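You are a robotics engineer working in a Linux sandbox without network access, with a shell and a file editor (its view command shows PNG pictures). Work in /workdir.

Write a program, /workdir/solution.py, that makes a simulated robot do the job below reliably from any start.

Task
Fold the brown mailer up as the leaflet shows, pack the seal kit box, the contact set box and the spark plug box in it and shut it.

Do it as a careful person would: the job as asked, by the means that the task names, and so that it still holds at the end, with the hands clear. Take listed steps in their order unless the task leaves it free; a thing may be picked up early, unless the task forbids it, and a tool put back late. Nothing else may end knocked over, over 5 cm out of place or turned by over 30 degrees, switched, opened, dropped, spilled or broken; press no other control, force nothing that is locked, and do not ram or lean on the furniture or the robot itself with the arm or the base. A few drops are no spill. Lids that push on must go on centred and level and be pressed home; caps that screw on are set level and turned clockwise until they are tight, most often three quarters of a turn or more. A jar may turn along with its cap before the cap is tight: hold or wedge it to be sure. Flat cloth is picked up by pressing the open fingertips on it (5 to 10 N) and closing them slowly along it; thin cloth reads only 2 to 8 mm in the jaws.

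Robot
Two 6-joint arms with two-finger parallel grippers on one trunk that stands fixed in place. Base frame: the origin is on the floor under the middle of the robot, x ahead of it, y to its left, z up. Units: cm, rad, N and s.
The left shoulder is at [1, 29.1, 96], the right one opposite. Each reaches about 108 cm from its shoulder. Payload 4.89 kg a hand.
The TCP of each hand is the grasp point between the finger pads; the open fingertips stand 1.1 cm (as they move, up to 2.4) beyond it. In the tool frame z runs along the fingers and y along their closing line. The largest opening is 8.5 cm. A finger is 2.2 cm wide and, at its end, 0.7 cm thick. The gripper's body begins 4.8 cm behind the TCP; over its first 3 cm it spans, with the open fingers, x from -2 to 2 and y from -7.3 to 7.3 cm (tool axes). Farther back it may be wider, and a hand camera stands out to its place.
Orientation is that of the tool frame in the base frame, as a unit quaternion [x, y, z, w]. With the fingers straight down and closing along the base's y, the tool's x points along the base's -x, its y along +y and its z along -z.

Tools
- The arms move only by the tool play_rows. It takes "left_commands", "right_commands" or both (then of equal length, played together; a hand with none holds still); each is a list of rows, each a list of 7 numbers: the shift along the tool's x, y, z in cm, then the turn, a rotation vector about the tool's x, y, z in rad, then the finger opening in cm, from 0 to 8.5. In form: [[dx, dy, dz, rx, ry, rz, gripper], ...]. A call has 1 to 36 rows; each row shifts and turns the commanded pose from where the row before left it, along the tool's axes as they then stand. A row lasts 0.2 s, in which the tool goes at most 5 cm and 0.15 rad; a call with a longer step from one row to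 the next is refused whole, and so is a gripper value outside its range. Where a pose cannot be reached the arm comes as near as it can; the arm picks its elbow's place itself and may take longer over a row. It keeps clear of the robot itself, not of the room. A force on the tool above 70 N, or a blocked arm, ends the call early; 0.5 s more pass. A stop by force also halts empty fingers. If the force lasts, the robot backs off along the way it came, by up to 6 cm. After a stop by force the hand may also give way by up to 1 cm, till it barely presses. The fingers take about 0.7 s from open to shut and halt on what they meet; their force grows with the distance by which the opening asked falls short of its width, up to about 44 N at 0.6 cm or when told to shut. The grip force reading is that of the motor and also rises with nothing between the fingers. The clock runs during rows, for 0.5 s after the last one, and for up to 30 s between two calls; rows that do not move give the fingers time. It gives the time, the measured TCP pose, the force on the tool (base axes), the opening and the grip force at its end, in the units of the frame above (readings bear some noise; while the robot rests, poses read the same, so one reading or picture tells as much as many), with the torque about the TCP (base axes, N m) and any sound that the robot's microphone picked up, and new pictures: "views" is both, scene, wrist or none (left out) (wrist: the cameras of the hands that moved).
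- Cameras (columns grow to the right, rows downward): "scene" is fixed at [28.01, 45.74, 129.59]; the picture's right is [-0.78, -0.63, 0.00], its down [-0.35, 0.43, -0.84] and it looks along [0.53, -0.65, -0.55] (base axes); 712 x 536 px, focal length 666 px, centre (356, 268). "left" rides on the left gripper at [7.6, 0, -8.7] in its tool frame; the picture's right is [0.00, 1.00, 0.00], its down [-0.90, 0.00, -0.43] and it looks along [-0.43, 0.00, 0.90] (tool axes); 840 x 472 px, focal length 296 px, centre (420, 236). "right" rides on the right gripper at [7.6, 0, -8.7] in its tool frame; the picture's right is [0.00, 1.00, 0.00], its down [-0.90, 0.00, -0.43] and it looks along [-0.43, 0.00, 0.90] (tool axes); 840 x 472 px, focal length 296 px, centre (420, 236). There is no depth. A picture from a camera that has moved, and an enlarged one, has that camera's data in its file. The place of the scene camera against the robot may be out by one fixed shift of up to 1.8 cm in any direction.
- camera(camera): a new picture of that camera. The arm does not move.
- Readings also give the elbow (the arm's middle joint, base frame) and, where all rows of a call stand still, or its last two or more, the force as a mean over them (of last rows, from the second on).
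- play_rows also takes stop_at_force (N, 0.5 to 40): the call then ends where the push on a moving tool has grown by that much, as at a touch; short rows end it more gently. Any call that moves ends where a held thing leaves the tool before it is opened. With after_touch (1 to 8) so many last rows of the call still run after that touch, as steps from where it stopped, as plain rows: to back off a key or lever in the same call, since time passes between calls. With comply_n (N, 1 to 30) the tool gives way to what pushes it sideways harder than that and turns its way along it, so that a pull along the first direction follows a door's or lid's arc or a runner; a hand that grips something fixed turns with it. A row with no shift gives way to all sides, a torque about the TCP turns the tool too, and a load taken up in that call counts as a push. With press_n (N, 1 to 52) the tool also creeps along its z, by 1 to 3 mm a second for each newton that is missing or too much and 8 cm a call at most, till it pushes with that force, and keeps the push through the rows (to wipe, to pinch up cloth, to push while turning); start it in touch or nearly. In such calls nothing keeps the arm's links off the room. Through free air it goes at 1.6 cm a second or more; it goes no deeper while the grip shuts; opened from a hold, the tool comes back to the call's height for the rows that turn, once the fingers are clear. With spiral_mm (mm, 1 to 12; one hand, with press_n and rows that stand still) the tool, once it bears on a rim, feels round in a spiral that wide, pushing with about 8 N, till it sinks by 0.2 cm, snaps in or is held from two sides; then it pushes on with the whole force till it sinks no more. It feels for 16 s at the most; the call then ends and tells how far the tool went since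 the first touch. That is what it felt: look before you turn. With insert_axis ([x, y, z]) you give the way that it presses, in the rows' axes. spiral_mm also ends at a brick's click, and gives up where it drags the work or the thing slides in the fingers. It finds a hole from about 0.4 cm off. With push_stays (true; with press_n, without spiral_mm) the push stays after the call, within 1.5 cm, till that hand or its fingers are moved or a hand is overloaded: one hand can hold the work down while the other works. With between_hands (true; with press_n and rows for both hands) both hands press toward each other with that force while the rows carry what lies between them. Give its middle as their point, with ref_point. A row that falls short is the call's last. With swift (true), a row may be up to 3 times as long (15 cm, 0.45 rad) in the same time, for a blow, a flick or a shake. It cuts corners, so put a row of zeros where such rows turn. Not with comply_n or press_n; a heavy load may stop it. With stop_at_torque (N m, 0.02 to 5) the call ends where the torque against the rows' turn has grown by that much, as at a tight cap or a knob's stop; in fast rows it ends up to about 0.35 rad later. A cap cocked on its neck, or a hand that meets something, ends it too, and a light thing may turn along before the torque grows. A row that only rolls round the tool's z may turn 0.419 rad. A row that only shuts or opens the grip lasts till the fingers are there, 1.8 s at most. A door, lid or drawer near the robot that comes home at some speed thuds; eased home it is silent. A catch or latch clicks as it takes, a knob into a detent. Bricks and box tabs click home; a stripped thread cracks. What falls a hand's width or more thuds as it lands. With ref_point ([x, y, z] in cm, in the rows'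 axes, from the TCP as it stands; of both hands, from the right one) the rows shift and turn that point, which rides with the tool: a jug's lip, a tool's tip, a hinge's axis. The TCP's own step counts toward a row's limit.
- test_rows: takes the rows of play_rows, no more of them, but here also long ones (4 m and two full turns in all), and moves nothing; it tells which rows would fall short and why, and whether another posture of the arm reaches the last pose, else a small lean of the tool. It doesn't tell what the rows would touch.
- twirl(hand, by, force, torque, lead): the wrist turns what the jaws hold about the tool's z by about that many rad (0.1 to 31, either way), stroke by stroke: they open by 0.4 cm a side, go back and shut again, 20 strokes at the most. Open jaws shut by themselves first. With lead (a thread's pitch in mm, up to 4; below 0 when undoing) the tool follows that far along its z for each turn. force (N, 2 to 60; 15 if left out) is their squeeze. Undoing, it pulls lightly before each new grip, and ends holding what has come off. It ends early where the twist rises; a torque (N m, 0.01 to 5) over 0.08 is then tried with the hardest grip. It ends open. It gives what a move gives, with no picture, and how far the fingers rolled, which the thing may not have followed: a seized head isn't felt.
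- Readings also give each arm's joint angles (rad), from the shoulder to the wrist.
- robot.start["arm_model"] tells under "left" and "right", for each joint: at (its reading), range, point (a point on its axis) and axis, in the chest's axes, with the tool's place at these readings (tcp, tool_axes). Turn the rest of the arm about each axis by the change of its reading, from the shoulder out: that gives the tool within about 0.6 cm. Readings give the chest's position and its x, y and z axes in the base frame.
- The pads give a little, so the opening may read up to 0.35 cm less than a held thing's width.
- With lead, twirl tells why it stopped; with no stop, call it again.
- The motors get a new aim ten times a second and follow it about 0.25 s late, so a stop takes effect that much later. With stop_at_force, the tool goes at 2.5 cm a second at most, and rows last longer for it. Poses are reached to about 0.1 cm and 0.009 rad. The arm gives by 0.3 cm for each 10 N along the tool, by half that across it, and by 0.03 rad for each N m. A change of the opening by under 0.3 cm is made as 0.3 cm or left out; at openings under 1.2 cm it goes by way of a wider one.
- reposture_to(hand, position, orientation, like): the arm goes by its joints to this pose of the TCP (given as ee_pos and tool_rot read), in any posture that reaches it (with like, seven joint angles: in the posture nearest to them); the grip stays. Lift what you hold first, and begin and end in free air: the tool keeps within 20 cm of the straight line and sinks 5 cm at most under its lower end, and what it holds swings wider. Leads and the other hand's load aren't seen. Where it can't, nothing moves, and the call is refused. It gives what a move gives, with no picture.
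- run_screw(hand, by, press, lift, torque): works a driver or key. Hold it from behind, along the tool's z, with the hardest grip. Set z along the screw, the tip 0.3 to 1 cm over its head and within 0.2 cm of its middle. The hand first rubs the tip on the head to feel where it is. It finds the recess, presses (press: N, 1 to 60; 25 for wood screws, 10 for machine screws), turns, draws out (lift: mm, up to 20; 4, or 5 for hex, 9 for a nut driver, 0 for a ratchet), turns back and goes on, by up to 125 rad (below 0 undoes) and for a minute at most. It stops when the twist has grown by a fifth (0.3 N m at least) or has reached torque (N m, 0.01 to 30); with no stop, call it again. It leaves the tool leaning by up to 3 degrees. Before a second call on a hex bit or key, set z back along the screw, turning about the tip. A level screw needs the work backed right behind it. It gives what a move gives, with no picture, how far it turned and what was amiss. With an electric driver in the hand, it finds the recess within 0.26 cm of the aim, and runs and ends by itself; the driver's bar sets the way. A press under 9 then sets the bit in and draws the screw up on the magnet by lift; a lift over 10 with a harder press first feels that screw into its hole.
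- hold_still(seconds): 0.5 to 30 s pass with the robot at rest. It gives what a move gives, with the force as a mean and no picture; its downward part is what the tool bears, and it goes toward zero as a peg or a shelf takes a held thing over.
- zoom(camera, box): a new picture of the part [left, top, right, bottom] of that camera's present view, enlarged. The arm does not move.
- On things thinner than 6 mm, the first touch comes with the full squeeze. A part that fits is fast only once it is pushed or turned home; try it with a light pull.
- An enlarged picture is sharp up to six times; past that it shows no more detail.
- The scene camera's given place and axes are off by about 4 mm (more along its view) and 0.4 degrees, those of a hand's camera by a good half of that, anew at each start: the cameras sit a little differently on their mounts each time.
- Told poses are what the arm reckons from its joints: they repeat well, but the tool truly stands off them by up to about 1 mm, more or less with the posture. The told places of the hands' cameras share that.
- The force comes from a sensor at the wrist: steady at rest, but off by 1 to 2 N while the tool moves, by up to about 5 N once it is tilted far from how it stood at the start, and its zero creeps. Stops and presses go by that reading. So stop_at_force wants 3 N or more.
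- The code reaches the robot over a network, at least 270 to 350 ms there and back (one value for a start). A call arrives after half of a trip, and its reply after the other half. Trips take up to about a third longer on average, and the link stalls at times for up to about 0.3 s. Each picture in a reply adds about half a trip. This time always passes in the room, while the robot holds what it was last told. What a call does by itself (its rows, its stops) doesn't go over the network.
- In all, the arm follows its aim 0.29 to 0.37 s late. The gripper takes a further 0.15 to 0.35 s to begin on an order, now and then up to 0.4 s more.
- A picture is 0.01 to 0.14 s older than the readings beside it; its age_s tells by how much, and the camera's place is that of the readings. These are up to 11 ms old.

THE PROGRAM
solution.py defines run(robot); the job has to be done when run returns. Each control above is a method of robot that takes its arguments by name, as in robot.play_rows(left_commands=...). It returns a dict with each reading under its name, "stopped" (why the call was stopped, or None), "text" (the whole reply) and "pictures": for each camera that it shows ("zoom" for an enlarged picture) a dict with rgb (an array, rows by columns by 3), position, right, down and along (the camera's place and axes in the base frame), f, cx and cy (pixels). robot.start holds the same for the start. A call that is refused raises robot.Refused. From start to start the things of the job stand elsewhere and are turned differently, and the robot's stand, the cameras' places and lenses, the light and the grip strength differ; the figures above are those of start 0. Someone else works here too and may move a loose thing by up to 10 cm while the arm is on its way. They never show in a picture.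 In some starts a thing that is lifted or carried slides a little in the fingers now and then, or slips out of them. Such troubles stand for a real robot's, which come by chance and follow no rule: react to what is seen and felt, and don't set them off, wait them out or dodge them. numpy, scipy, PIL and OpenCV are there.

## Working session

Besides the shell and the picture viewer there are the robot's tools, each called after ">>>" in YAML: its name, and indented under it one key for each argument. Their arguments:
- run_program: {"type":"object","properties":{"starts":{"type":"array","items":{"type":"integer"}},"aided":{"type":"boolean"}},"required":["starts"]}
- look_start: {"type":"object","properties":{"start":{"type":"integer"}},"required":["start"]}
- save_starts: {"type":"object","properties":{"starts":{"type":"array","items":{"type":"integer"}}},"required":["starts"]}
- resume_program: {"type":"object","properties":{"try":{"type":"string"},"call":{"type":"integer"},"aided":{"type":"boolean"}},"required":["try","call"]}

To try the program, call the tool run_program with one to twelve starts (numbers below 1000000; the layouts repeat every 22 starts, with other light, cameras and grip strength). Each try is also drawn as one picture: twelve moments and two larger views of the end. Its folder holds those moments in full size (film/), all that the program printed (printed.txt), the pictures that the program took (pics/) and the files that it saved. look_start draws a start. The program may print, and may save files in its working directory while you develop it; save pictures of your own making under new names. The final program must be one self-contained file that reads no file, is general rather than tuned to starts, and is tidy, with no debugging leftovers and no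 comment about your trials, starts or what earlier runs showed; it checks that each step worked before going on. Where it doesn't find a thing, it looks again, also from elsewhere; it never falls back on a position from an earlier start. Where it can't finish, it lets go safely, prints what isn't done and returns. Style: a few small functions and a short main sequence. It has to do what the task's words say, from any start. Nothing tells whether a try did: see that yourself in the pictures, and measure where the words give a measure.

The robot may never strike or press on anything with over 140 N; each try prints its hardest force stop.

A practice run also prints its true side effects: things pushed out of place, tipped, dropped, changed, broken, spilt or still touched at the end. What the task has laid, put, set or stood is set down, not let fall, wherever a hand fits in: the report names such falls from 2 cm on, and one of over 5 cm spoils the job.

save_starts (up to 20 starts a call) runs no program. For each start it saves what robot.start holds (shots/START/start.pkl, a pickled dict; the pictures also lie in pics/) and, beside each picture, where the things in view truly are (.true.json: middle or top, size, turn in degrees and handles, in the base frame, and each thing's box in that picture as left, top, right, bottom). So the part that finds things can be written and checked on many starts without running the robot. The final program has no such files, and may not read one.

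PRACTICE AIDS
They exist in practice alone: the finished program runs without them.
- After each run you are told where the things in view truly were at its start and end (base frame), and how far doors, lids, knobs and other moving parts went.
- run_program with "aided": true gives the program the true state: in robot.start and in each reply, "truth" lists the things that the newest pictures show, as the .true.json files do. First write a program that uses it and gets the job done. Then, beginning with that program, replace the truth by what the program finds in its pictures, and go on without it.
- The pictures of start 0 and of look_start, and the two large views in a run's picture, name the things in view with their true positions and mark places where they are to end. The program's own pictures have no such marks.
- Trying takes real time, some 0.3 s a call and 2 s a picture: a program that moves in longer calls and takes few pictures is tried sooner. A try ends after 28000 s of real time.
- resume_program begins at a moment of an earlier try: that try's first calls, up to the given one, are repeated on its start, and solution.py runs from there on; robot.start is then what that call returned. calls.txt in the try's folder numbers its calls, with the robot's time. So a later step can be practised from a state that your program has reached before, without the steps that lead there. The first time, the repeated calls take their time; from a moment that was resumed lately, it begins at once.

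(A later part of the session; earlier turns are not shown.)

View /tmp/m.png

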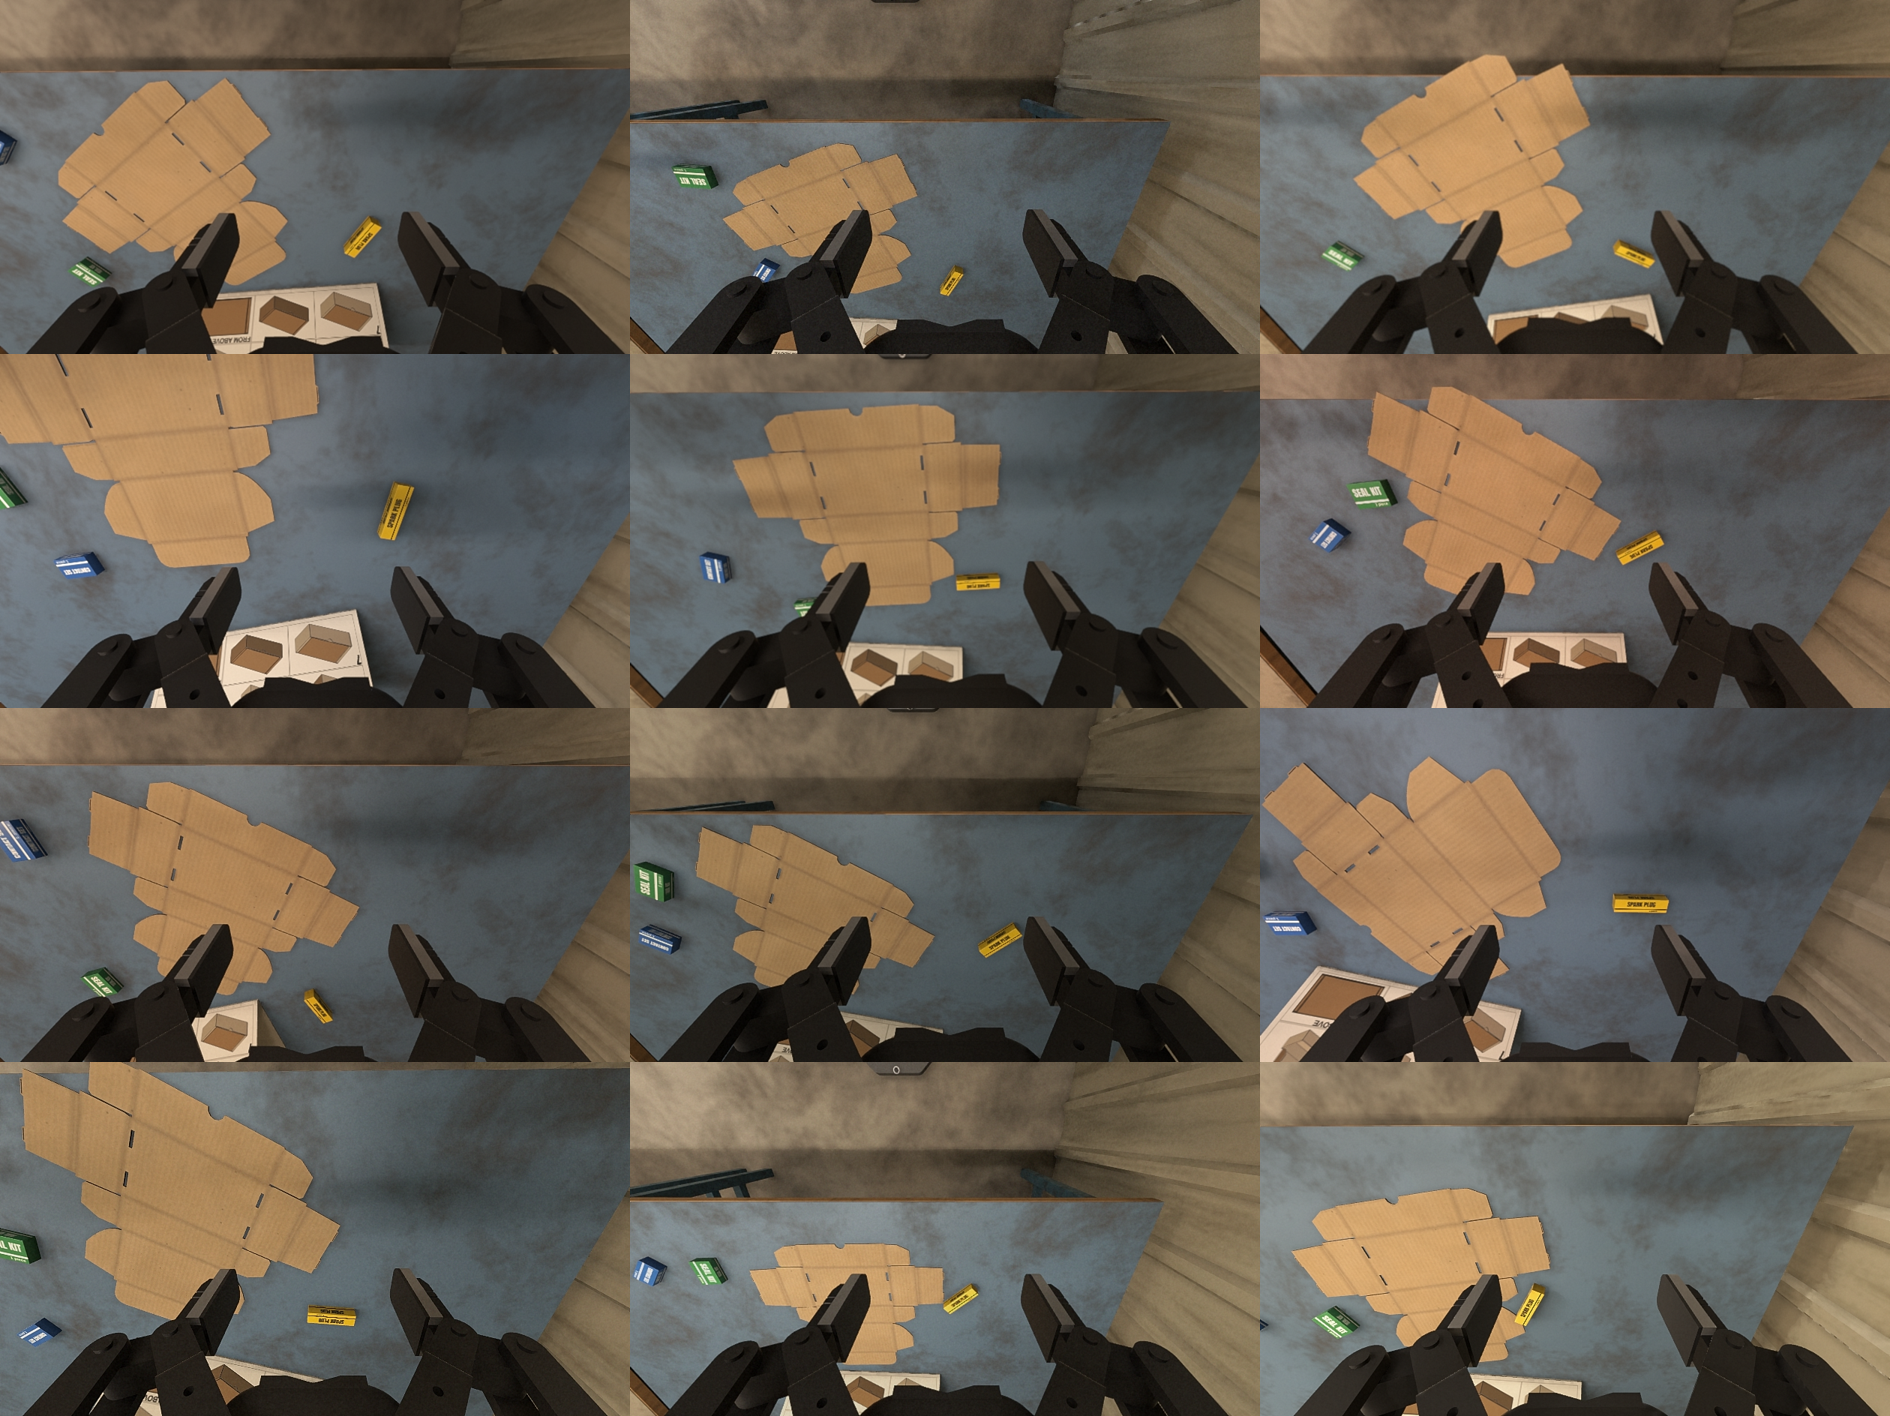

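```bash
cd /workdir; cat > solution.py <<'E'
import numpy as np
from PIL import Image
def run(robot):
    for k,b in enumerate([(0,30,270,330),(0,90,90,190),(70,70,160,150),(130,50,215,120),(30,170,110,245),(100,135,175,205),(165,105,230,165),(50,230,150,305),(130,185,210,250),(180,145,260,230),(190,230,520,470),(240,340,440,470)]):
        r=robot.zoom(camera='scene',box=list(b))
        Image.fromarray(r['pictures']['zoom']['rgb']).save(f'z{k}.png')
        if k==0: print(r['text'], {a:b for a,b in r['pictures']['zoom'].items() if a!='rgb'})
    print(robot.start.keys())
    for t in robot.start['truth']: print(t)
E
```

```text
(no output)
```

>>> run_program:
  starts: [0]
  aided: true

```text
start 0: the program ran to its end; ended at 9 s after 12 calls; force stops 0; side effects: none; picture: runs/003_start0/film.png
truly, at the start (base frame, cm): brown mailer middle [67.4, -10.3, 74.1], turned -86.0 degrees; seal kit box middle [81.0, -29.7, 74.9], turned 86.0 degrees; brown mailer inside top [67.8, -10.3, 74.3], turned -86.0 degrees; contact set box middle [88.4, -34.7, 74.9], turned -65.0 degrees; spark plug box middle [85.9, 17.5, 75.1], turned -126.0 degrees; brown mailer right front ear middle [59.7, -22.8, 74.1], turned to -0.0 degrees (shut 90.0, open 0.0); brown mailer left front ear middle [58.2, 1.1, 74.1], turned to -0.0 degrees (shut 90.0, open 0.0); brown mailer right inner wall middle [68.6, -29.4, 74.1], turned to 0.0 degrees (shut 90.0, open 0.0); brown mailer left inner wall middle [66.1, 8.8, 74.1], turned to 0.0 degrees (shut 90.0, open 0.0); brown mailer right wall top middle [68.4, -26.2, 74.1], turned to 0.0 degrees (shut 90.0, open 0.0); brown mailer left wall top middle [66.3, 5.7, 74.1], turned to 0.0 degrees (shut 90.0, open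 0.0); brown mailer left outer wall middle [66.6, 2.4, 74.1], turned to -0.0 degrees (shut 90.0, open 0.0); brown mailer right outer wall middle [68.2, -23.0, 74.1], turned to -0.0 degrees (shut 90.0, open 0.0); brown mailer front wall middle [58.9, -10.8, 74.1], turned to 0.0 degrees (shut 90.0, open 0.0); brown mailer left back ear middle [75.0, 2.2, 74.1], turned to 0.0 degrees (shut 90.0, open 0.0); brown mailer right back ear middle [76.5, -21.7, 74.1], turned to 0.0 degrees (shut 90.0, open 0.0)
truly, at the end (base frame, cm): brown mailer middle [67.4, -10.3, 74.1], turned -86.0 degrees; seal kit box middle [81.0, -29.7, 74.9], turned 86.0 degrees; brown mailer inside top [67.8, -10.3, 74.3], turned -86.0 degrees; contact set box middle [88.4, -34.7, 74.9], turned -65.0 degrees; spark plug box middle [85.9, 17.5, 75.1], turned -126.0 degrees; brown mailer right front ear middle [59.7, -22.8, 74.1], turned to -0.0 degrees (shut 90.0, open 0.0); brown mailer left front ear middle [58.2, 1.1, 74.1], turned to -0.0 degrees (shut 90.0, open 0.0); brown mailer right inner wall middle [68.6, -29.4, 74.1], turned to 0.0 degrees (shut 90.0, open 0.0); brown mailer left inner wall middle [66.1, 8.8, 74.1], turned to 0.0 degrees (shut 90.0, open 0.0); brown mailer right wall top middle [68.4, -26.2, 74.1], turned to 0.0 degrees (shut 90.0, open 0.0); brown mailer left wall top middle [66.3, 5.7, 74.1], turned to 0.0 degrees (shut 90.0, open 0.0); brown mailer left outer wall middle [66.6, 2.4, 74.1], turned to -0.0 degrees (shut 90.0, open 0.0); brown mailer right outer wall middle [68.2, -23.0, 74.1], turned to -0.0 degrees (shut 90.0, open 0.0); brown mailer front wall middle [58.9, -10.8, 74.1], turned to 0.0 degrees (shut 90.0, open 0.0); brown mailer left back ear middle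 [75.0, 2.2, 74.1], turned to 0.0 degrees (shut 90.0, open 0.0); brown mailer right back ear middle [76.5, -21.7, 74.1], turned to 0.0 degrees (shut 90.0, open 0.0)
truly, parts that move: brown mailer right front ear turns from 90 (shut) to 0 (open) degrees: -0 at the start, -0 to -0 on the way, -0 at the end; brown mailer left front ear turns from 90 (shut) to 0 (open) degrees: -0 at the start, -0 to -0 on the way, -0 at the end; brown mailer right inner wall turns from 90 (shut) to 0 (open) degrees: 0 at the start, 0 to 0 on the way, 0 at the end; brown mailer left inner wall turns from 90 (shut) to 0 (open) degrees: 0 at the start, 0 to 0 on the way, 0 at the end; brown mailer right wall top turns from 90 (shut) to 0 (open) degrees: 0 at the start, 0 to 0 on the way, 0 at the end; brown mailer left wall top turns from 90 (shut) to 0 (open) degrees: 0 at the start, 0 to 0 on the way, 0 at the end; brown mailer left outer wall turns from 90 (shut) to 0 (open) degrees: -0 at the start, -0 to -0 on the way, -0 at the end; brown mailer right outer wall turns from 90 (shut) to 0 (open) degrees: -0 at the start, -0 to -0 on the way, -0 at the end
, 'yaw': -86.0}
{'name': 'contact set box', 'centre': [88.4, -34.7, 74.9], 'size': [5.8, 4.0, 1.8], 'yaw': -65.0, 'tilt': 0, 'foot_top_z': [74.0, 75.8]}
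{'name': 'spark plug box', 'centre': [85.9, 17.5, 75.1], 'size': [8.8, 2.4, 2.2], 'yaw': -126.0, 'tilt': 0, 'foot_top_z': [74.0, 76.2]}
{'name': 'brown mailer right front ear', 'centre': [59.7, -22.8, 74.1], 'handles': [[60.2, -24.7, 74.1]], 'moves': 'turns', 'axis': [-1.0, -0.06, 0.0], 'pivot': [59.4, -20.3, 74.1], 'now': -0.0, 'shut_open': [90.0, 0.0]}
{'name': 'brown mailer left front ear', 'centre': [58.2, 1.1, 74.1], 'handles': [[58.5, 3.1, 74.1]], 'moves': 'turns', 'axis': [1.0, 0.06, 0.0], 'pivot': [58.2, -1.4, 74.1], 'now': -0.0, 'shut_open': [90.0, 0.0]}
{'name': 'brown mailer right inner wall', 'centre': [68.6, -29.4, 74.1], 'handles': [[68.7, -31.5, 74.1]], 'moves': 'turns', 'axis': [-1.0, -0.06, 0.0], 'pivot': [68.4, -26.6, 74.1], 'now': 0.0, 'shut_open': [90.0, 0.0]}
{'name': 'brown mailer left inner wall', 'centre': [66.1, 8.8, 74.1], 'handles': [[66.0, 10.9, 74.1]], 'moves': 'turns', 'axis': [1.0, 0.06, 0.0], 'pivot': [66.3, 6.0, 74.1], 'now': 0.0, 'shut_open': [90.0, 0.0]}
{'name': 'brown mailer right wall top', 'centre': [68.4, -26.2, 74.1], 'moves': 'turns', 'axis': [-1.0, -0.06, 0.0], 'pivot': [68.4, -25.9, 74.1], 'now': 0.0, 'shut_open': [90.0, 0.0]}
{'name': 'brown mailer left wall top', 'centre': [66.3, 5.7, 74.1], 'moves': 'turns', 'axis': [1.0, 0.06, 0.0], 'pivot': [66.4, 5.3, 74.1], 'now': 0.0, 'shut_open': [90.0, 0.0]}
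{'name': 'brown mailer left outer wall', 'centre': [66.6, 2.4, 74.1], 'moves': 'turns', 'axis': [1.0, 0.06, 0.0], 'pivot': [66.7, -0.5, 74.1], 'now': -0.0, 'shut_open': [90.0, 0.0]}
{'name': 'brown mailer right outer wall', 'centre': [68.2, -23.0, 74.1], 'moves': 'turns', 'axis': [-1.0, -0.06, 0.0], 'pivot': [68.0, -20.1, 74.1], 'now': -0.0, 'shut_open': [90.0, 0.0]}
{'name': 'brown mailer front wall', 'centre': [58.9, -10.8, 74.1], 'moves': 'turns', 'axis': [-0.06, 1.0, 0.0], 'pivot': [61.7, -10.6, 74.1], 'now': 0.0, 'shut_open': [90.0, 0.0]}
{'name': 'brown mailer left back ear', 'centre': [75.0, 2.2, 74.1], 'handles': [[74.5, 4.1, 74.1]], 'moves': 'turns', 'axis': [1.0, 0.06, 0.0], 'pivot': [75.4, -0.3, 74.1], 'now': 0.0, 'shut_open': [90.0, 0.0]}
{'name': 'brown mailer right back ear', 'centre': [76.5, -21.7, 74.1], 'handles': [[76.3, -23.7, 74.1]], 'moves': 'turns', 'axis': [-1.0, -0.06, 0.0], 'pivot': [76.6, -19.2, 74.1], 'now': 0.0, 'shut_open': [90.0, 0.0]}
```

```bash
cd /workdir; ls runs/003_start0 runs/003_start0/*/; head -c 1500 runs/003_start0/printed.txt; cat runs/003_start0/calls.txt | head -5; cd runs/003_start0; python3 -c "
from PIL import Image
W=Image.new('RGB',(640*3,540*3))
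for k in range(9):
    im=Image.open(f'z{k+1}.png'); im.thumbnail((640,540))
    W.paste(im,((k%3)*640,(k//3)*540))
W.save('/tmp/m.png')
"
```

```text
runs/003_start0:
calls.txt
film
film.png
pics
printed.txt
solution.py
z0.png
z1.png
z10.png
z11.png
z2.png
z3.png
z4.png
z5.png
z6.png
z7.png
z8.png
z9.png

runs/003_start0/film/:
00_0s.png
01_0s.png
02_0s.png
03_6s.png
04_6s.png
05_6s.png
06_6s.png
07_6s.png
08_6s.png
09_9s.png
10_9s.png
11_9s.png

runs/003_start0/pics/:
000_left.json
000_left.png
000_right.json
000_right.png
000_scene.json
000_scene.png
001_zoom.json
001_zoom.png
002_zoom.json
002_zoom.png
003_zoom.json
003_zoom.png
004_zoom.json
004_zoom.png
005_zoom.json
005_zoom.png
006_zoom.json
006_zoom.png
007_zoom.json
007_zoom.png
008_zoom.json
008_zoom.png
010_zoom.json
010_zoom.png
011_zoom.json
011_zoom.png
012_zoom.json
012_zoom.png
013_zoom.json
013_zoom.png
1.79 times; it has an f, cx and cy of its own {'position': array([ 28.01,  45.74, 129.59]), 'right': array([-0.777 , -0.6295,  0.    ]), 'down': array([-0.346 ,  0.427 , -0.8355]), 'along': array([ 0.526 , -0.6491, -0.5495]), 'f': 1190.5, 'cx': 636.1, 'cy': 425.2, 'age_s': 0.079}
dict_keys(['stopped', 'text', 't', 'left_ee_pos', 'left_tool_rot', 'left_wrist_force', 'left_moment', 'left_gripper_width', 'left_gripper_force', 'left_joint angles', 'left_elbow', 'right_ee_pos', 'right_tool_rot', 'right_wrist_force', 'right_moment', 'right_gripper_width', 'right_gripper_force', 'right_joint angles', 'right_elbow', 'chest position', 'chest axes', 'truth', 'pictures', 'arm_model'])
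{'name': 'brown mailer', 'centre': [67.4, -10.3, 74.1], 'size': [19.6, 11.3, 0.3], 'yaw': -86.0, 'tilt': 0, 'foot_top_z': [74.0, 74.3]}
{'name': 'seal kit box', 'centre': [81.0, -29.7, 74.9], 'size': [6.0, 4.5, 1.8], 'yaw': 86.0, 'tilt': 0, 'foot_top_z': [74.0, 75.8]}
{'name': 'brown mailer inside', 'top': [67.8, -10.3, 74.3], 'size': [15.2, 8.6], 'yaw': -86.0}
{'name': 'contact set box', 'centre': [88.4, -34.7, 74.9], 'size': [5.8, 4.0, 1.8], 'yaw': -65.0, 'tilt': 0, 'foot_top_z': [74.0, 75.8]}
{'name': 'spark plug box', 'centre': [85.9, 17.5, 75.1], 'size': [8.8, 2.4, 2.2], 'yaw': -126.0, 'tilt': 0, 'foot_top_z': [74.0, 76.2]}
{'name': 'brown mailer right front ear', 'centre': [59.7, -22.8, 74.1], 'handles': [[60.2, -24.7, 74.1]], 'moves': 'turns', 'axis': [-1.0, -0.06, 0.0], 'pivot': [59.4, -20.3, 74.1]1 0.2 s zoom
2 0.9 s zoom
3 1.7 s zoom
4 2.5 s zoom
5 3.2 s zoom
```

View /tmp/m.png

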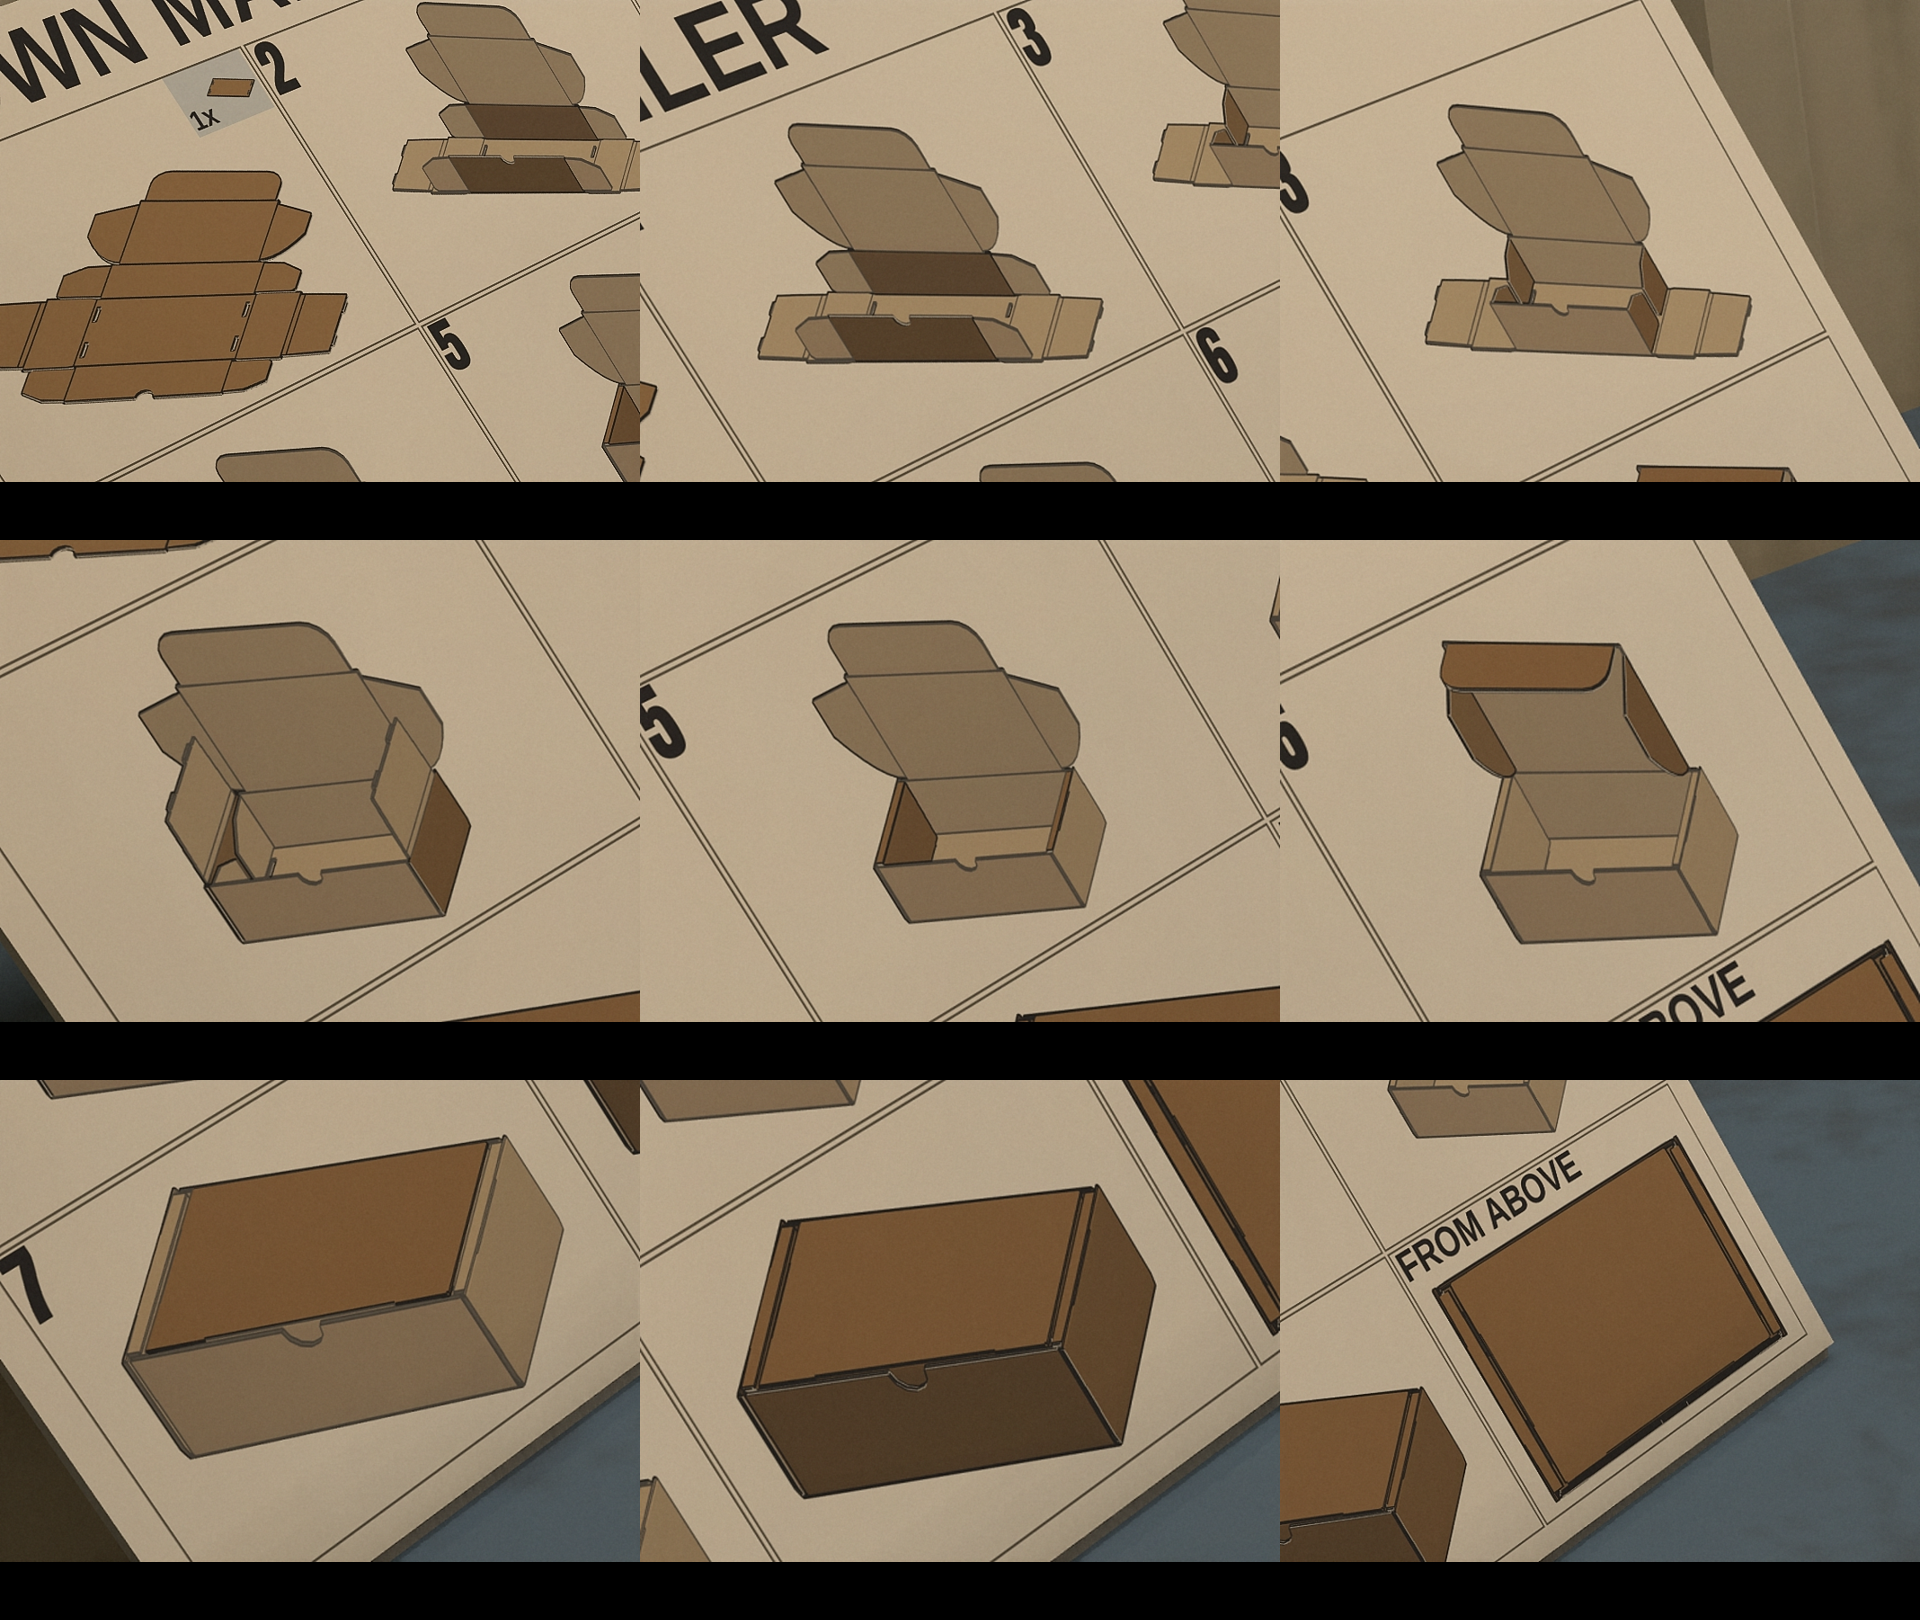

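```bash
mkdir -p /workdir/dev && cd /workdir/dev && cat > lib0.py <<'E'
import numpy as np, json, time, pickle
from scipy.spatial.transform import Rotation as Rot
from PIL import Image
A=np.array
def unit(v):
    v=np.asarray(v,float); return v/np.linalg.norm(v)
def rv(v): return Rot.from_rotvec(np.asarray(v,float)).as_matrix()
def Rz(d): return rv([0,0,np.radians(d)])
def Ry(d): return rv([0,np.radians(d),0])
def Rx(d): return rv([np.radians(d),0,0])
DOWN=np.diag([-1.,1,-1])
def frame(z,x):
    z=unit(z); x=np.asarray(x,float); x=unit(x-z*(x@z)); return np.c_[x,np.cross(z,x),z]
LOG=open('log.txt','w')
def log(*a):
    print(*[np.round(x,2).tolist() if isinstance(x,np.ndarray) else (round(x,2) if isinstance(x,float) else x) for x in a],file=LOG,flush=True)
class Bot:
    def __init__(s,robot):
        s.r=robot; s.last=robot.start; s.n=0
        s.g={h:min(8.5,max(0,robot.start[h+'_gripper_width'])) for h in ('left','right')}
    def pose(s,h):
        return A(s.last[h+'_ee_pos'],float),Rot.from_quat(s.last[h+'_tool_rot']).as_matrix()
    def force(s,h): return A(s.last[h+'_wrist_force'])
    def rows(s,h,way,v,w):
        p,R=s.pose(h); out=[]; g=s.g[h]
        for wp in way:
            q=p if wp[0] is None else np.asarray(wp[0],float); Q=R if wp[1] is None else wp[1]
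            if len(wp)>2 and wp[2] is not None: g=wp[2]
            t=Rot.from_matrix(R.T@Q).as_rotvec()
            n=int(max(1,np.ceil(np.linalg.norm(q-p)/v-1e-6),np.ceil(np.linalg.norm(t)/w-1e-6),wp[3] if len(wp)>3 else 1))
            d=(q-p)/n
            for i in range(n):
                out.append([*(R.T@d),*(t/n),g]); R=R@rv(t/n)
            p,R=q,Q
        s.g[h]=g
        return out
    def go(s,left=None,right=None,v=4.,w=.14,views='none',**kw):
        rows={h:s.rows(h,way,v,w) for h,way in (('left',left),('right',right)) if way}
        n=max(len(x) for x in rows.values())
        for h in rows: rows[h]+= [[0]*6+[s.g[h]]]*(n-len(rows[h]))
        for i in range(0,n,36):
            a={h+'_commands':[[float(x) for x in r] for r in rows[h][i:i+36]] for h in rows}
            s.last=s.r.play_rows(views=views if i+36>=n else 'none',**a,**kw); s.n+=1
            log('call',s.n,'t',s.last['t'],*[x for h in rows for x in (h,s.pose(h)[0],'F',s.force(h),'g',s.last[h+'_gripper_width'])],s.last['stopped'] or '', *[l for l in s.last['text'].split('\n') if 'sound' in l or 'short' in l or 'hear' in l])
            if s.last['stopped']: break
        return s.last
    def shot(s,cam,name=None,box=None):
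        r=s.r.zoom(camera=cam,box=list(box)) if box is not None else s.r.camera(camera=cam); s.n+=1
        P=r['pictures']['zoom' if box is not None else cam]
        if name: Image.fromarray(P['rgb']).save(name+'.png'); pickle.dump(P,open(name+'.pkl','wb'))
        s.truth={t['name'].replace('brown mailer ',''):t for t in r.get('truth',[])}
        return P
    def angles(s):
        log('   ',{''.join(w[0] for w in k.split()):t['now'] for k,t in s.truth.items() if 'now' in t},[(t['centre'],t['yaw'],t['tilt']) for k,t in s.truth.items() if k=='brown mailer'])
E
cat > mk.sh <<'E'
#!/bin/bash
cd /workdir/dev; cat "$@" > ../solution.py
E
chmod +x mk.sh
cat > e1.py <<'E'
def run(robot):
    b=Bot(robot)
    b.go(right=[([55,-45,106],DOWN)])
    log(b.last['text'])
    R=Ry(25.5)@DOWN
    def campose(c): return A(c)-R@A([7.6,0,-8.7])
    b.go(left=[(campose([78,3,108]),R)])
    b.shot('left','a'); log(list(b.truth))
    b.shot('left','a1',(200,60,420,226)); log(list(b.truth))
    b.shot('left','a2',(420,60,640,226)); log(list(b.truth))
    b.go(left=[(campose([92,3,108]),R)])
    b.shot('left','b'); log(list(b.truth))
    b.shot('left','b1',(280,60,560,270)); log(list(b.truth))
    for t in b.truth.values(): log(t)
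    b.go(left=[(campose([70,12,90]),R)])
    b.shot('left','c'); log(list(b.truth))
    b.go(left=[([60,3,106],DOWN,0)])
    b.shot('left','d')
    log(b.last['text'])
E
./mk.sh lib0.py e1.py
```

```text
(no output)
```

>>> run_program:
  starts: [1]
  aided: true

```text
start 1: the program ran to its end; ended at 16 s after 12 calls; force stops 0; side effects: none; picture: runs/004_start1/film.png
truly, at the start (base frame, cm): brown mailer middle [66.4, 4.2, 74.1], turned -89.0 degrees; seal kit box middle [85.7, -33.1, 74.9], turned 91.0 degrees; brown mailer inside top [66.8, 4.2, 74.3], turned -89.0 degrees; contact set box middle [81.7, -16.3, 74.9], turned -81.0 degrees; spark plug box middle [91.9, 34.4, 75.1], turned -142.0 degrees; brown mailer left front ear middle [57.8, 16.1, 74.1], turned to -0.0 degrees (shut 90.0, open 0.0); brown mailer left outer wall middle [66.2, 17.0, 74.1], turned to -0.0 degrees (shut 90.0, open 0.0); brown mailer left wall top middle [66.1, 20.2, 74.1], turned to 0.0 degrees (shut 90.0, open 0.0); brown mailer left inner wall middle [66.1, 23.4, 74.1], turned to 0.0 degrees (shut 90.0, open 0.0); brown mailer front wall middle [57.8, 4.1, 74.1], turned to -0.0 degrees (shut 90.0, open 0.0); brown mailer right inner wall middle [66.7, -14.9, 74.1], turned to 0.0 degrees (shut 90.0, open 0.0); brown mailer left back ear middle [74.6, 16.3, 74.1], turned to 0.0 degrees (shut 90.0, open 0.0); brown mailer right wall top middle [66.6, -11.8, 74.1], turned to 0.0 degrees (shut 90.0, open 0.0); brown mailer right front ear middle [58.1, -7.9, 74.1], turned to -0.0 degrees (shut 90.0, open 0.0); brown mailer right outer wall middle [66.6, -8.5, 74.1], turned to -0.0 degrees (shut 90.0, open 0.0); brown mailer back wall middle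 [74.9, 4.4, 74.1], turned to -0.0 degrees (shut 90.0, open 0.0)
truly, at the end (base frame, cm): brown mailer middle [66.4, 4.2, 74.1], turned -89.0 degrees; seal kit box middle [85.7, -33.1, 74.9], turned 91.0 degrees; brown mailer inside top [66.8, 4.2, 74.3], turned -89.0 degrees; contact set box middle [81.7, -16.3, 74.9], turned -81.0 degrees; spark plug box middle [91.9, 34.4, 75.1], turned -142.0 degrees; brown mailer front wall middle [57.8, 4.1, 74.1], turned to -0.0 degrees (shut 90.0, open 0.0); brown mailer right front ear middle [58.1, -7.9, 74.1], turned to -0.0 degrees (shut 90.0, open 0.0); brown mailer right outer wall middle [66.6, -8.5, 74.1], turned to -0.0 degrees (shut 90.0, open 0.0); brown mailer left front ear middle [57.8, 16.1, 74.1], turned to -0.0 degrees (shut 90.0, open 0.0); brown mailer back wall middle [74.9, 4.4, 74.1], turned to -0.0 degrees (shut 90.0, open 0.0); brown mailer left outer wall middle [66.2, 17.0, 74.1], turned to -0.0 degrees (shut 90.0, open 0.0); brown mailer right wall top middle [66.6, -11.8, 74.1], turned to 0.0 degrees (shut 90.0, open 0.0); brown mailer right back ear middle [75.0, -7.6, 74.1], turned to 0.0 degrees (shut 90.0, open 0.0); brown mailer left wall top middle [66.1, 20.2, 74.1], turned to 0.0 degrees (shut 90.0, open 0.0); brown mailer right inner wall middle [66.7, -14.9, 74.1], turned to 0.0 degrees (shut 90.0, open 0.0); brown mailer left back ear middle [74.6, 16.3, 74.1], turned to 0.0 degrees (shut 90.0, open 0.0)
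truly, parts that move: brown mailer left front ear turns from 90 (shut) to 0 (open) degrees: -0 at the start, -0 to -0 on the way, -0 at the end; brown mailer left outer wall turns from 90 (shut) to 0 (open) degrees: -0 at the start, -0 to -0 on the way, -0 at the end; brown mailer left wall top turns from 90 (shut) to 0 (open) degrees: 0 at the start, 0 to 0 on the way, 0 at the end; brown mailer left inner wall turns from 90 (shut) to 0 (open) degrees: 0 at the start, 0 to 0 on the way, 0 at the end; brown mailer front wall turns from 90 (shut) to 0 (open) degrees: -0 at the start, -0 to -0 on the way, -0 at the end; brown mailer right inner wall turns from 90 (shut) to 0 (open) degrees: 0 at the start, 0 to 0 on the way, 0 at the end; brown mailer left back ear turns from 90 (shut) to 0 (open) degrees: 0 at the start, 0 to 0 on the way, 0 at the end; brown mailer right wall top turns from 90 (shut) to 0 (open) degrees: 0 at the start, 0 to 0 on the way, 0 at the end
```

```bash
cd /workdir/runs/004_start1; cat log.txt | cut -c1-420; python3 -c "
from PIL import Image
W=Image.new('RGB',(840*2,472*2))
for k,n in enumerate('abcd'):
    W.paste(Image.open(n+'.png'),((k%2)*840,(k//2)*472))
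W.save('/tmp/m.png')
"
```

```text
call 1 t 2.1 right [54.99, -44.97, 105.95] F [0.0, -0.7, -0.4] g 8.53 
t: 2.1
left_ee_pos: [52.96, 18.32, 101.44]
left_tool_rot: [0.001, 1.0, 0.0, 0.0]
left_wrist_force: [0.1, 0.1, -0.2]
left_moment: [-0.01, 0.01, 0.0]
left_gripper_width: 8.53
left_gripper_force: 0.1
left_joint angles: [0.209, 0.089, 0.0, 1.812, 1.901, 1.571, 0.208]
left_elbow: [9.62, 40.49, 138.31]
right_ee_pos: [54.99, -44.97, 105.95]
right_tool_rot: [0.0, 1.0, 0.001, 0.001]
right_wrist_force: [0.0, -0.7, -0.4]
right_moment: [0.08, 0.01, 0.0]
right_gripper_width: 8.53
right_gripper_force: 0.0
right_joint angles: [-0.339, -0.026, 0.0, 1.812, 1.784, 1.567, -0.339]
right_elbow: [5.21, -40.99, 138.48]
right joints allow a turn about the tool's z of: [3.316, -2.618]
chest position: [-0.0, 0.0, 96.0]
chest axes: [[1.0, -0.0001, 0.0], [0.0001, 1.0, 0.0], [0.0, 0.0, 1.0]]
call 2 t 4.8 left [76.52, 5.46, 97.52] F [0.2, -0.6, -0.4] g 8.53  left hand out of reach, approached as far as the arm can: row 8 (row 8: joint 3 at its end (1 is at the shoulder); short by 1.7 cm and 0.017 rad)
['brown mailer', 'seal kit box', 'inside', 'contact set box', 'spark plug box', 'back wall', 'lid', 'left back ear', 'left lid wing', 'right back ear', 'right lid wing', 'tuck flap', 'left outer wall', 'right outer wall', 'left wall top', 'front wall']
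['brown mailer', 'seal kit box', 'inside', 'contact set box', 'spark plug box', 'back wall', 'lid', 'left back ear', 'left lid wing', 'right back ear', 'right lid wing', 'tuck flap', 'left outer wall', 'right outer wall', 'left wall top', 'front wall']
['brown mailer', 'seal kit box', 'inside', 'contact set box', 'spark plug box', 'back wall', 'lid', 'left back ear', 'left lid wing', 'right back ear', 'right lid wing', 'tuck flap', 'left outer wall', 'right outer wall', 'left wall top', 'front wall']
call 6 t 8.3 left [76.61, 5.58, 97.54] F [0.0, -0.6, -0.1] g 8.53  left hand out of reach, approached as far as the arm can: row 1 (row 1: joint 3 at its end (1 is at the shoulder); short by 3.6 cm and 0.017 rad)
['brown mailer', 'seal kit box', 'inside', 'contact set box', 'spark plug box', 'back wall', 'lid', 'left back ear', 'left lid wing', 'right back ear', 'right lid wing', 'tuck flap', 'left outer wall', 'right outer wall', 'left wall top', 'front wall']
['brown mailer', 'seal kit box', 'inside', 'contact set box', 'spark plug box', 'back wall', 'lid', 'left back ear', 'left lid wing', 'right back ear', 'right lid wing', 'tuck flap', 'left outer wall', 'right outer wall', 'left wall top', 'front wall']
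{'name': 'brown mailer', 'centre': [66.4, 4.2, 74.1], 'size': [19.6, 11.3, 0.3], 'yaw': -89.0, 'tilt': 0, 'foot_top_z': [74.0, 74.3]}
{'name': 'seal kit box', 'centre': [85.7, -33.1, 74.9], 'size': [6.0, 4.5, 1.8], 'yaw': 91.0, 'tilt': 0, 'foot_top_z': [74.0, 75.8]}
{'name': 'brown mailer inside', 'top': [66.8, 4.2, 74.3], 'size': [15.2, 8.6], 'yaw': -89.0}
{'name': 'contact set box', 'centre': [81.7, -16.3, 74.9], 'size': [5.8, 4.0, 1.8], 'yaw': -81.0, 'tilt': 0, 'foot_top_z': [74.0, 75.8]}
{'name': 'spark plug box', 'centre': [91.9, 34.4, 75.1], 'size': [8.8, 2.4, 2.2], 'yaw': -142.0, 'tilt': 0, 'foot_top_z': [74.0, 76.2]}
{'name': 'brown mailer back wall', 'centre': [74.9, 4.4, 74.1], 'moves': 'turns', 'axis': [0.02, -1.0, 0.0], 'pivot': [72.0, 4.3, 74.1], 'now': -0.0, 'shut_open': [90.0, 0.0]}
{'name': 'brown mailer lid', 'centre': [83.3, 4.5, 74.1], 'moves': 'turns', 'axis': [0.02, -1.0, 0.0], 'pivot': [77.8, 4.4, 74.1], 'now': -0.0, 'shut_open': [90.0, 0.0]}
{'name': 'brown mailer left back ear', 'centre': [74.6, 16.3, 74.1], 'handles': [[74.2, 18.3, 74.1]], 'moves': 'turns', 'axis': [1.0, 0.02, 0.0], 'pivot': [74.8, 13.9, 74.1], 'now': 0.0, 'shut_open': [90.0, 0.0]}
{'name': 'brown mailer left lid wing', 'centre': [83.2, 15.3, 74.1], 'handles': [[84.4, 17.3, 74.1]], 'moves': 'turns', 'axis': [1.0, 0.02, 0.0], 'pivot': [83.0, 13.2, 74.1], 'now': 0.0, 'shut_open': [90.0, 0.0]}
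{'name': 'brown mailer right back ear', 'centre': [75.0, -7.6, 74.1], 'handles': [[74.6, -9.6, 74.1]], 'moves': 'turns', 'axis': [-1.0, -0.02, 0.0], 'pivot': [75.1, -5.1, 74.1], 'now': 0.0, 'shut_open': [90.0, 0.0]}
{'name': 'brown mailer right lid wing', 'centre': [83.6, -6.3, 74.1], 'handles': [[84.8, -8.3, 74.1]], 'moves': 'turns', 'axis': [-1.0, -0.02, 0.0], 'pivot': [83.3, -4.2, 74.1], 'now': 0.0, 'shut_open': [90.0, 0.0]}
{'name': 'brown mailer tuck flap', 'centre': [91.3, 4.6, 74.1], 'handles': [[93.1, 4.6, 74.1]], 'moves': 'turns', 'axis': [0.02, -1.0, 0.0], 'pivot': [88.8, 4.6, 74.1], 'now': -0.0, 'shut_open': [90.0, 0.0]}
{'name': 'brown mailer left outer wall', 'centre': [66.2, 17.0, 74.1], 'moves': 'turns', 'axis': [1.0, 0.02, 0.0], 'pivot': [66.2, 14.1, 74.1], 'now': -0.0, 'shut_open': [90.0, 0.0]}
{'name': 'brown mailer right outer wall', 'centre': [66.6, -8.5, 74.1], 'moves': 'turns', 'axis': [-1.0, -0.02, 0.0], 'pivot': [66.5, -5.6, 74.1], 'now': -0.0, 'shut_open': [90.0, 0.0]}
{'name': 'brown mailer left wall top', 'centre': [66.1, 20.2, 74.1], 'moves': 'turns', 'axis': [1.0, 0.02, 0.0], 'pivot': [66.1, 19.9, 74.1], 'now': 0.0, 'shut_open': [90.0, 0.0]}
{'name': 'brown mailer front wall', 'centre': [57.8, 4.1, 74.1], 'moves': 'turns', 'axis': [-0.02, 1.0, 0.0], 'pivot': [60.7, 4.1, 74.1], 'now': -0.0, 'shut_open': [90.0, 0.0]}
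call 9 t 12.1 left [73.11, 11.92, 78.86] F [0.5, -0.5, 0.2] g 8.53 
['brown mailer', 'seal kit box', 'inside', 'contact set box', 'spark plug box', 'left back ear', 'back wall', 'left outer wall', 'left lid wing', 'left wall top', 'lid', 'left inner wall', 'left front ear', 'front wall', 'tuck flap', 'right back ear']
call 11 t 15.4 left [59.98, 2.92, 105.94] F [0.0, 0.2, -0.3] g 0.0 
t: 15.4
left_ee_pos: [59.98, 2.92, 105.94]
left_tool_rot: [-0.003, 1.0, 0.0, -0.001]
left_wrist_force: [0.0, 0.2, -0.3]
left_moment: [-0.01, 0.03, -0.02]
left_gripper_width: 0.0
left_gripper_force: 22.5
left_joint angles: [0.424, 0.398, 0.0, 1.302, 1.696, 1.569, 0.428]
left_elbow: [20.7, 34.61, 135.2]
right_ee_pos: [54.99, -44.96, 105.95]
right_tool_rot: [0.0, 1.0, 0.0, 0.0]
right_wrist_force: [-0.6, -0.6, -0.9]
right_moment: [0.07, -0.08, 0.0]
right_gripper_width: 8.53
right_gripper_force: 0.2
right_joint angles: [-0.337, -0.026, 0.0, 1.81, 1.784, 1.571, -0.337]
right_elbow: [5.21, -40.99, 138.48]
left joints allow a turn about the tool's z of: [3.491, -2.618]
chest position: [-0.01, 0.0, 96.0]
chest axes: [[1.0, 0.0, 0.0001], [0.0, 1.0, 0.0], [-0.0001, 0.0, 1.0]]
```

View /tmp/m.png

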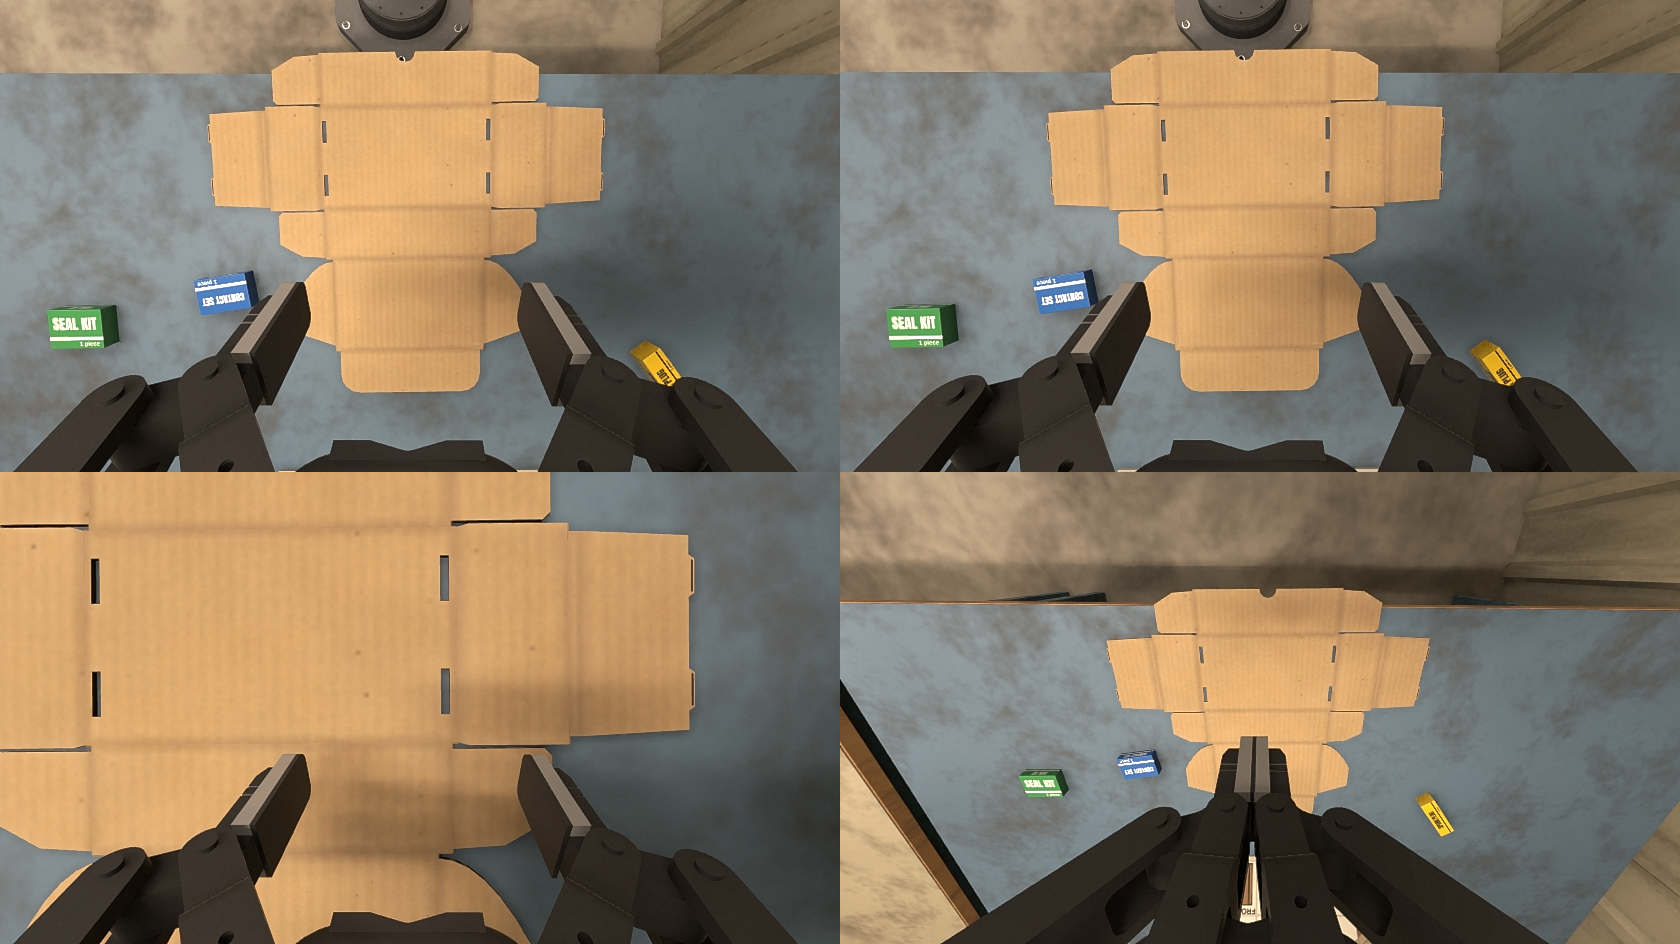

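```bash
cd /workdir/dev; cat > rect.py <<'E'
import numpy as np, cv2, pickle, sys
def rect(P,c,yaw,z,ur,vr,s):
    # u: toward lid, v: to the left
    u=np.arange(ur[1],ur[0],-1/s); v=np.arange(vr[1],vr[0],-1/s)
    U,V=np.meshgrid(u,v,indexing='ij')
    a=np.radians(yaw)
    X=np.stack([c[0]+U*np.cos(a)-V*np.sin(a),c[1]+U*np.sin(a)+V*np.cos(a),np.full_like(U,z)],-1)-P['position']
    d=X@P['along']
    mx=(X@P['right'])/d*P['f']+P['cx']-.5; my=(X@P['down'])/d*P['f']+P['cy']-.5
    return cv2.remap(P['rgb'],mx.astype('f4'),my.astype('f4'),cv2.INTER_CUBIC)
if __name__=='__main__':
    P=pickle.load(open('../runs/004_start1/a.pkl','rb'))
    s=36
    im=rect(P,(66.4,4.2),1.0,74.3,(-13,29),(-24,24),s).copy()
    for u in range(-13,29):
        y=int((29-u)*s); cv2.line(im,(0,y),(im.shape[1],y),(255,0,0) if u%5==0 else (150,150,150),1); cv2.putText(im,str(u),(2,y),0,.45,(255,255,255))
    for v in range(-24,24):
        x=int((24-v)*s); cv2.line(im,(x,0),(x,im.shape[0]),(255,0,0) if v%5==0 else (150,150,150),1); cv2.putText(im,str(v),(x,12),0,.45,(255,255,255))
    cv2.imwrite('/tmp/m.png',im[...,::-1])
E
python3 rect.py
```

```text
(no output)
```

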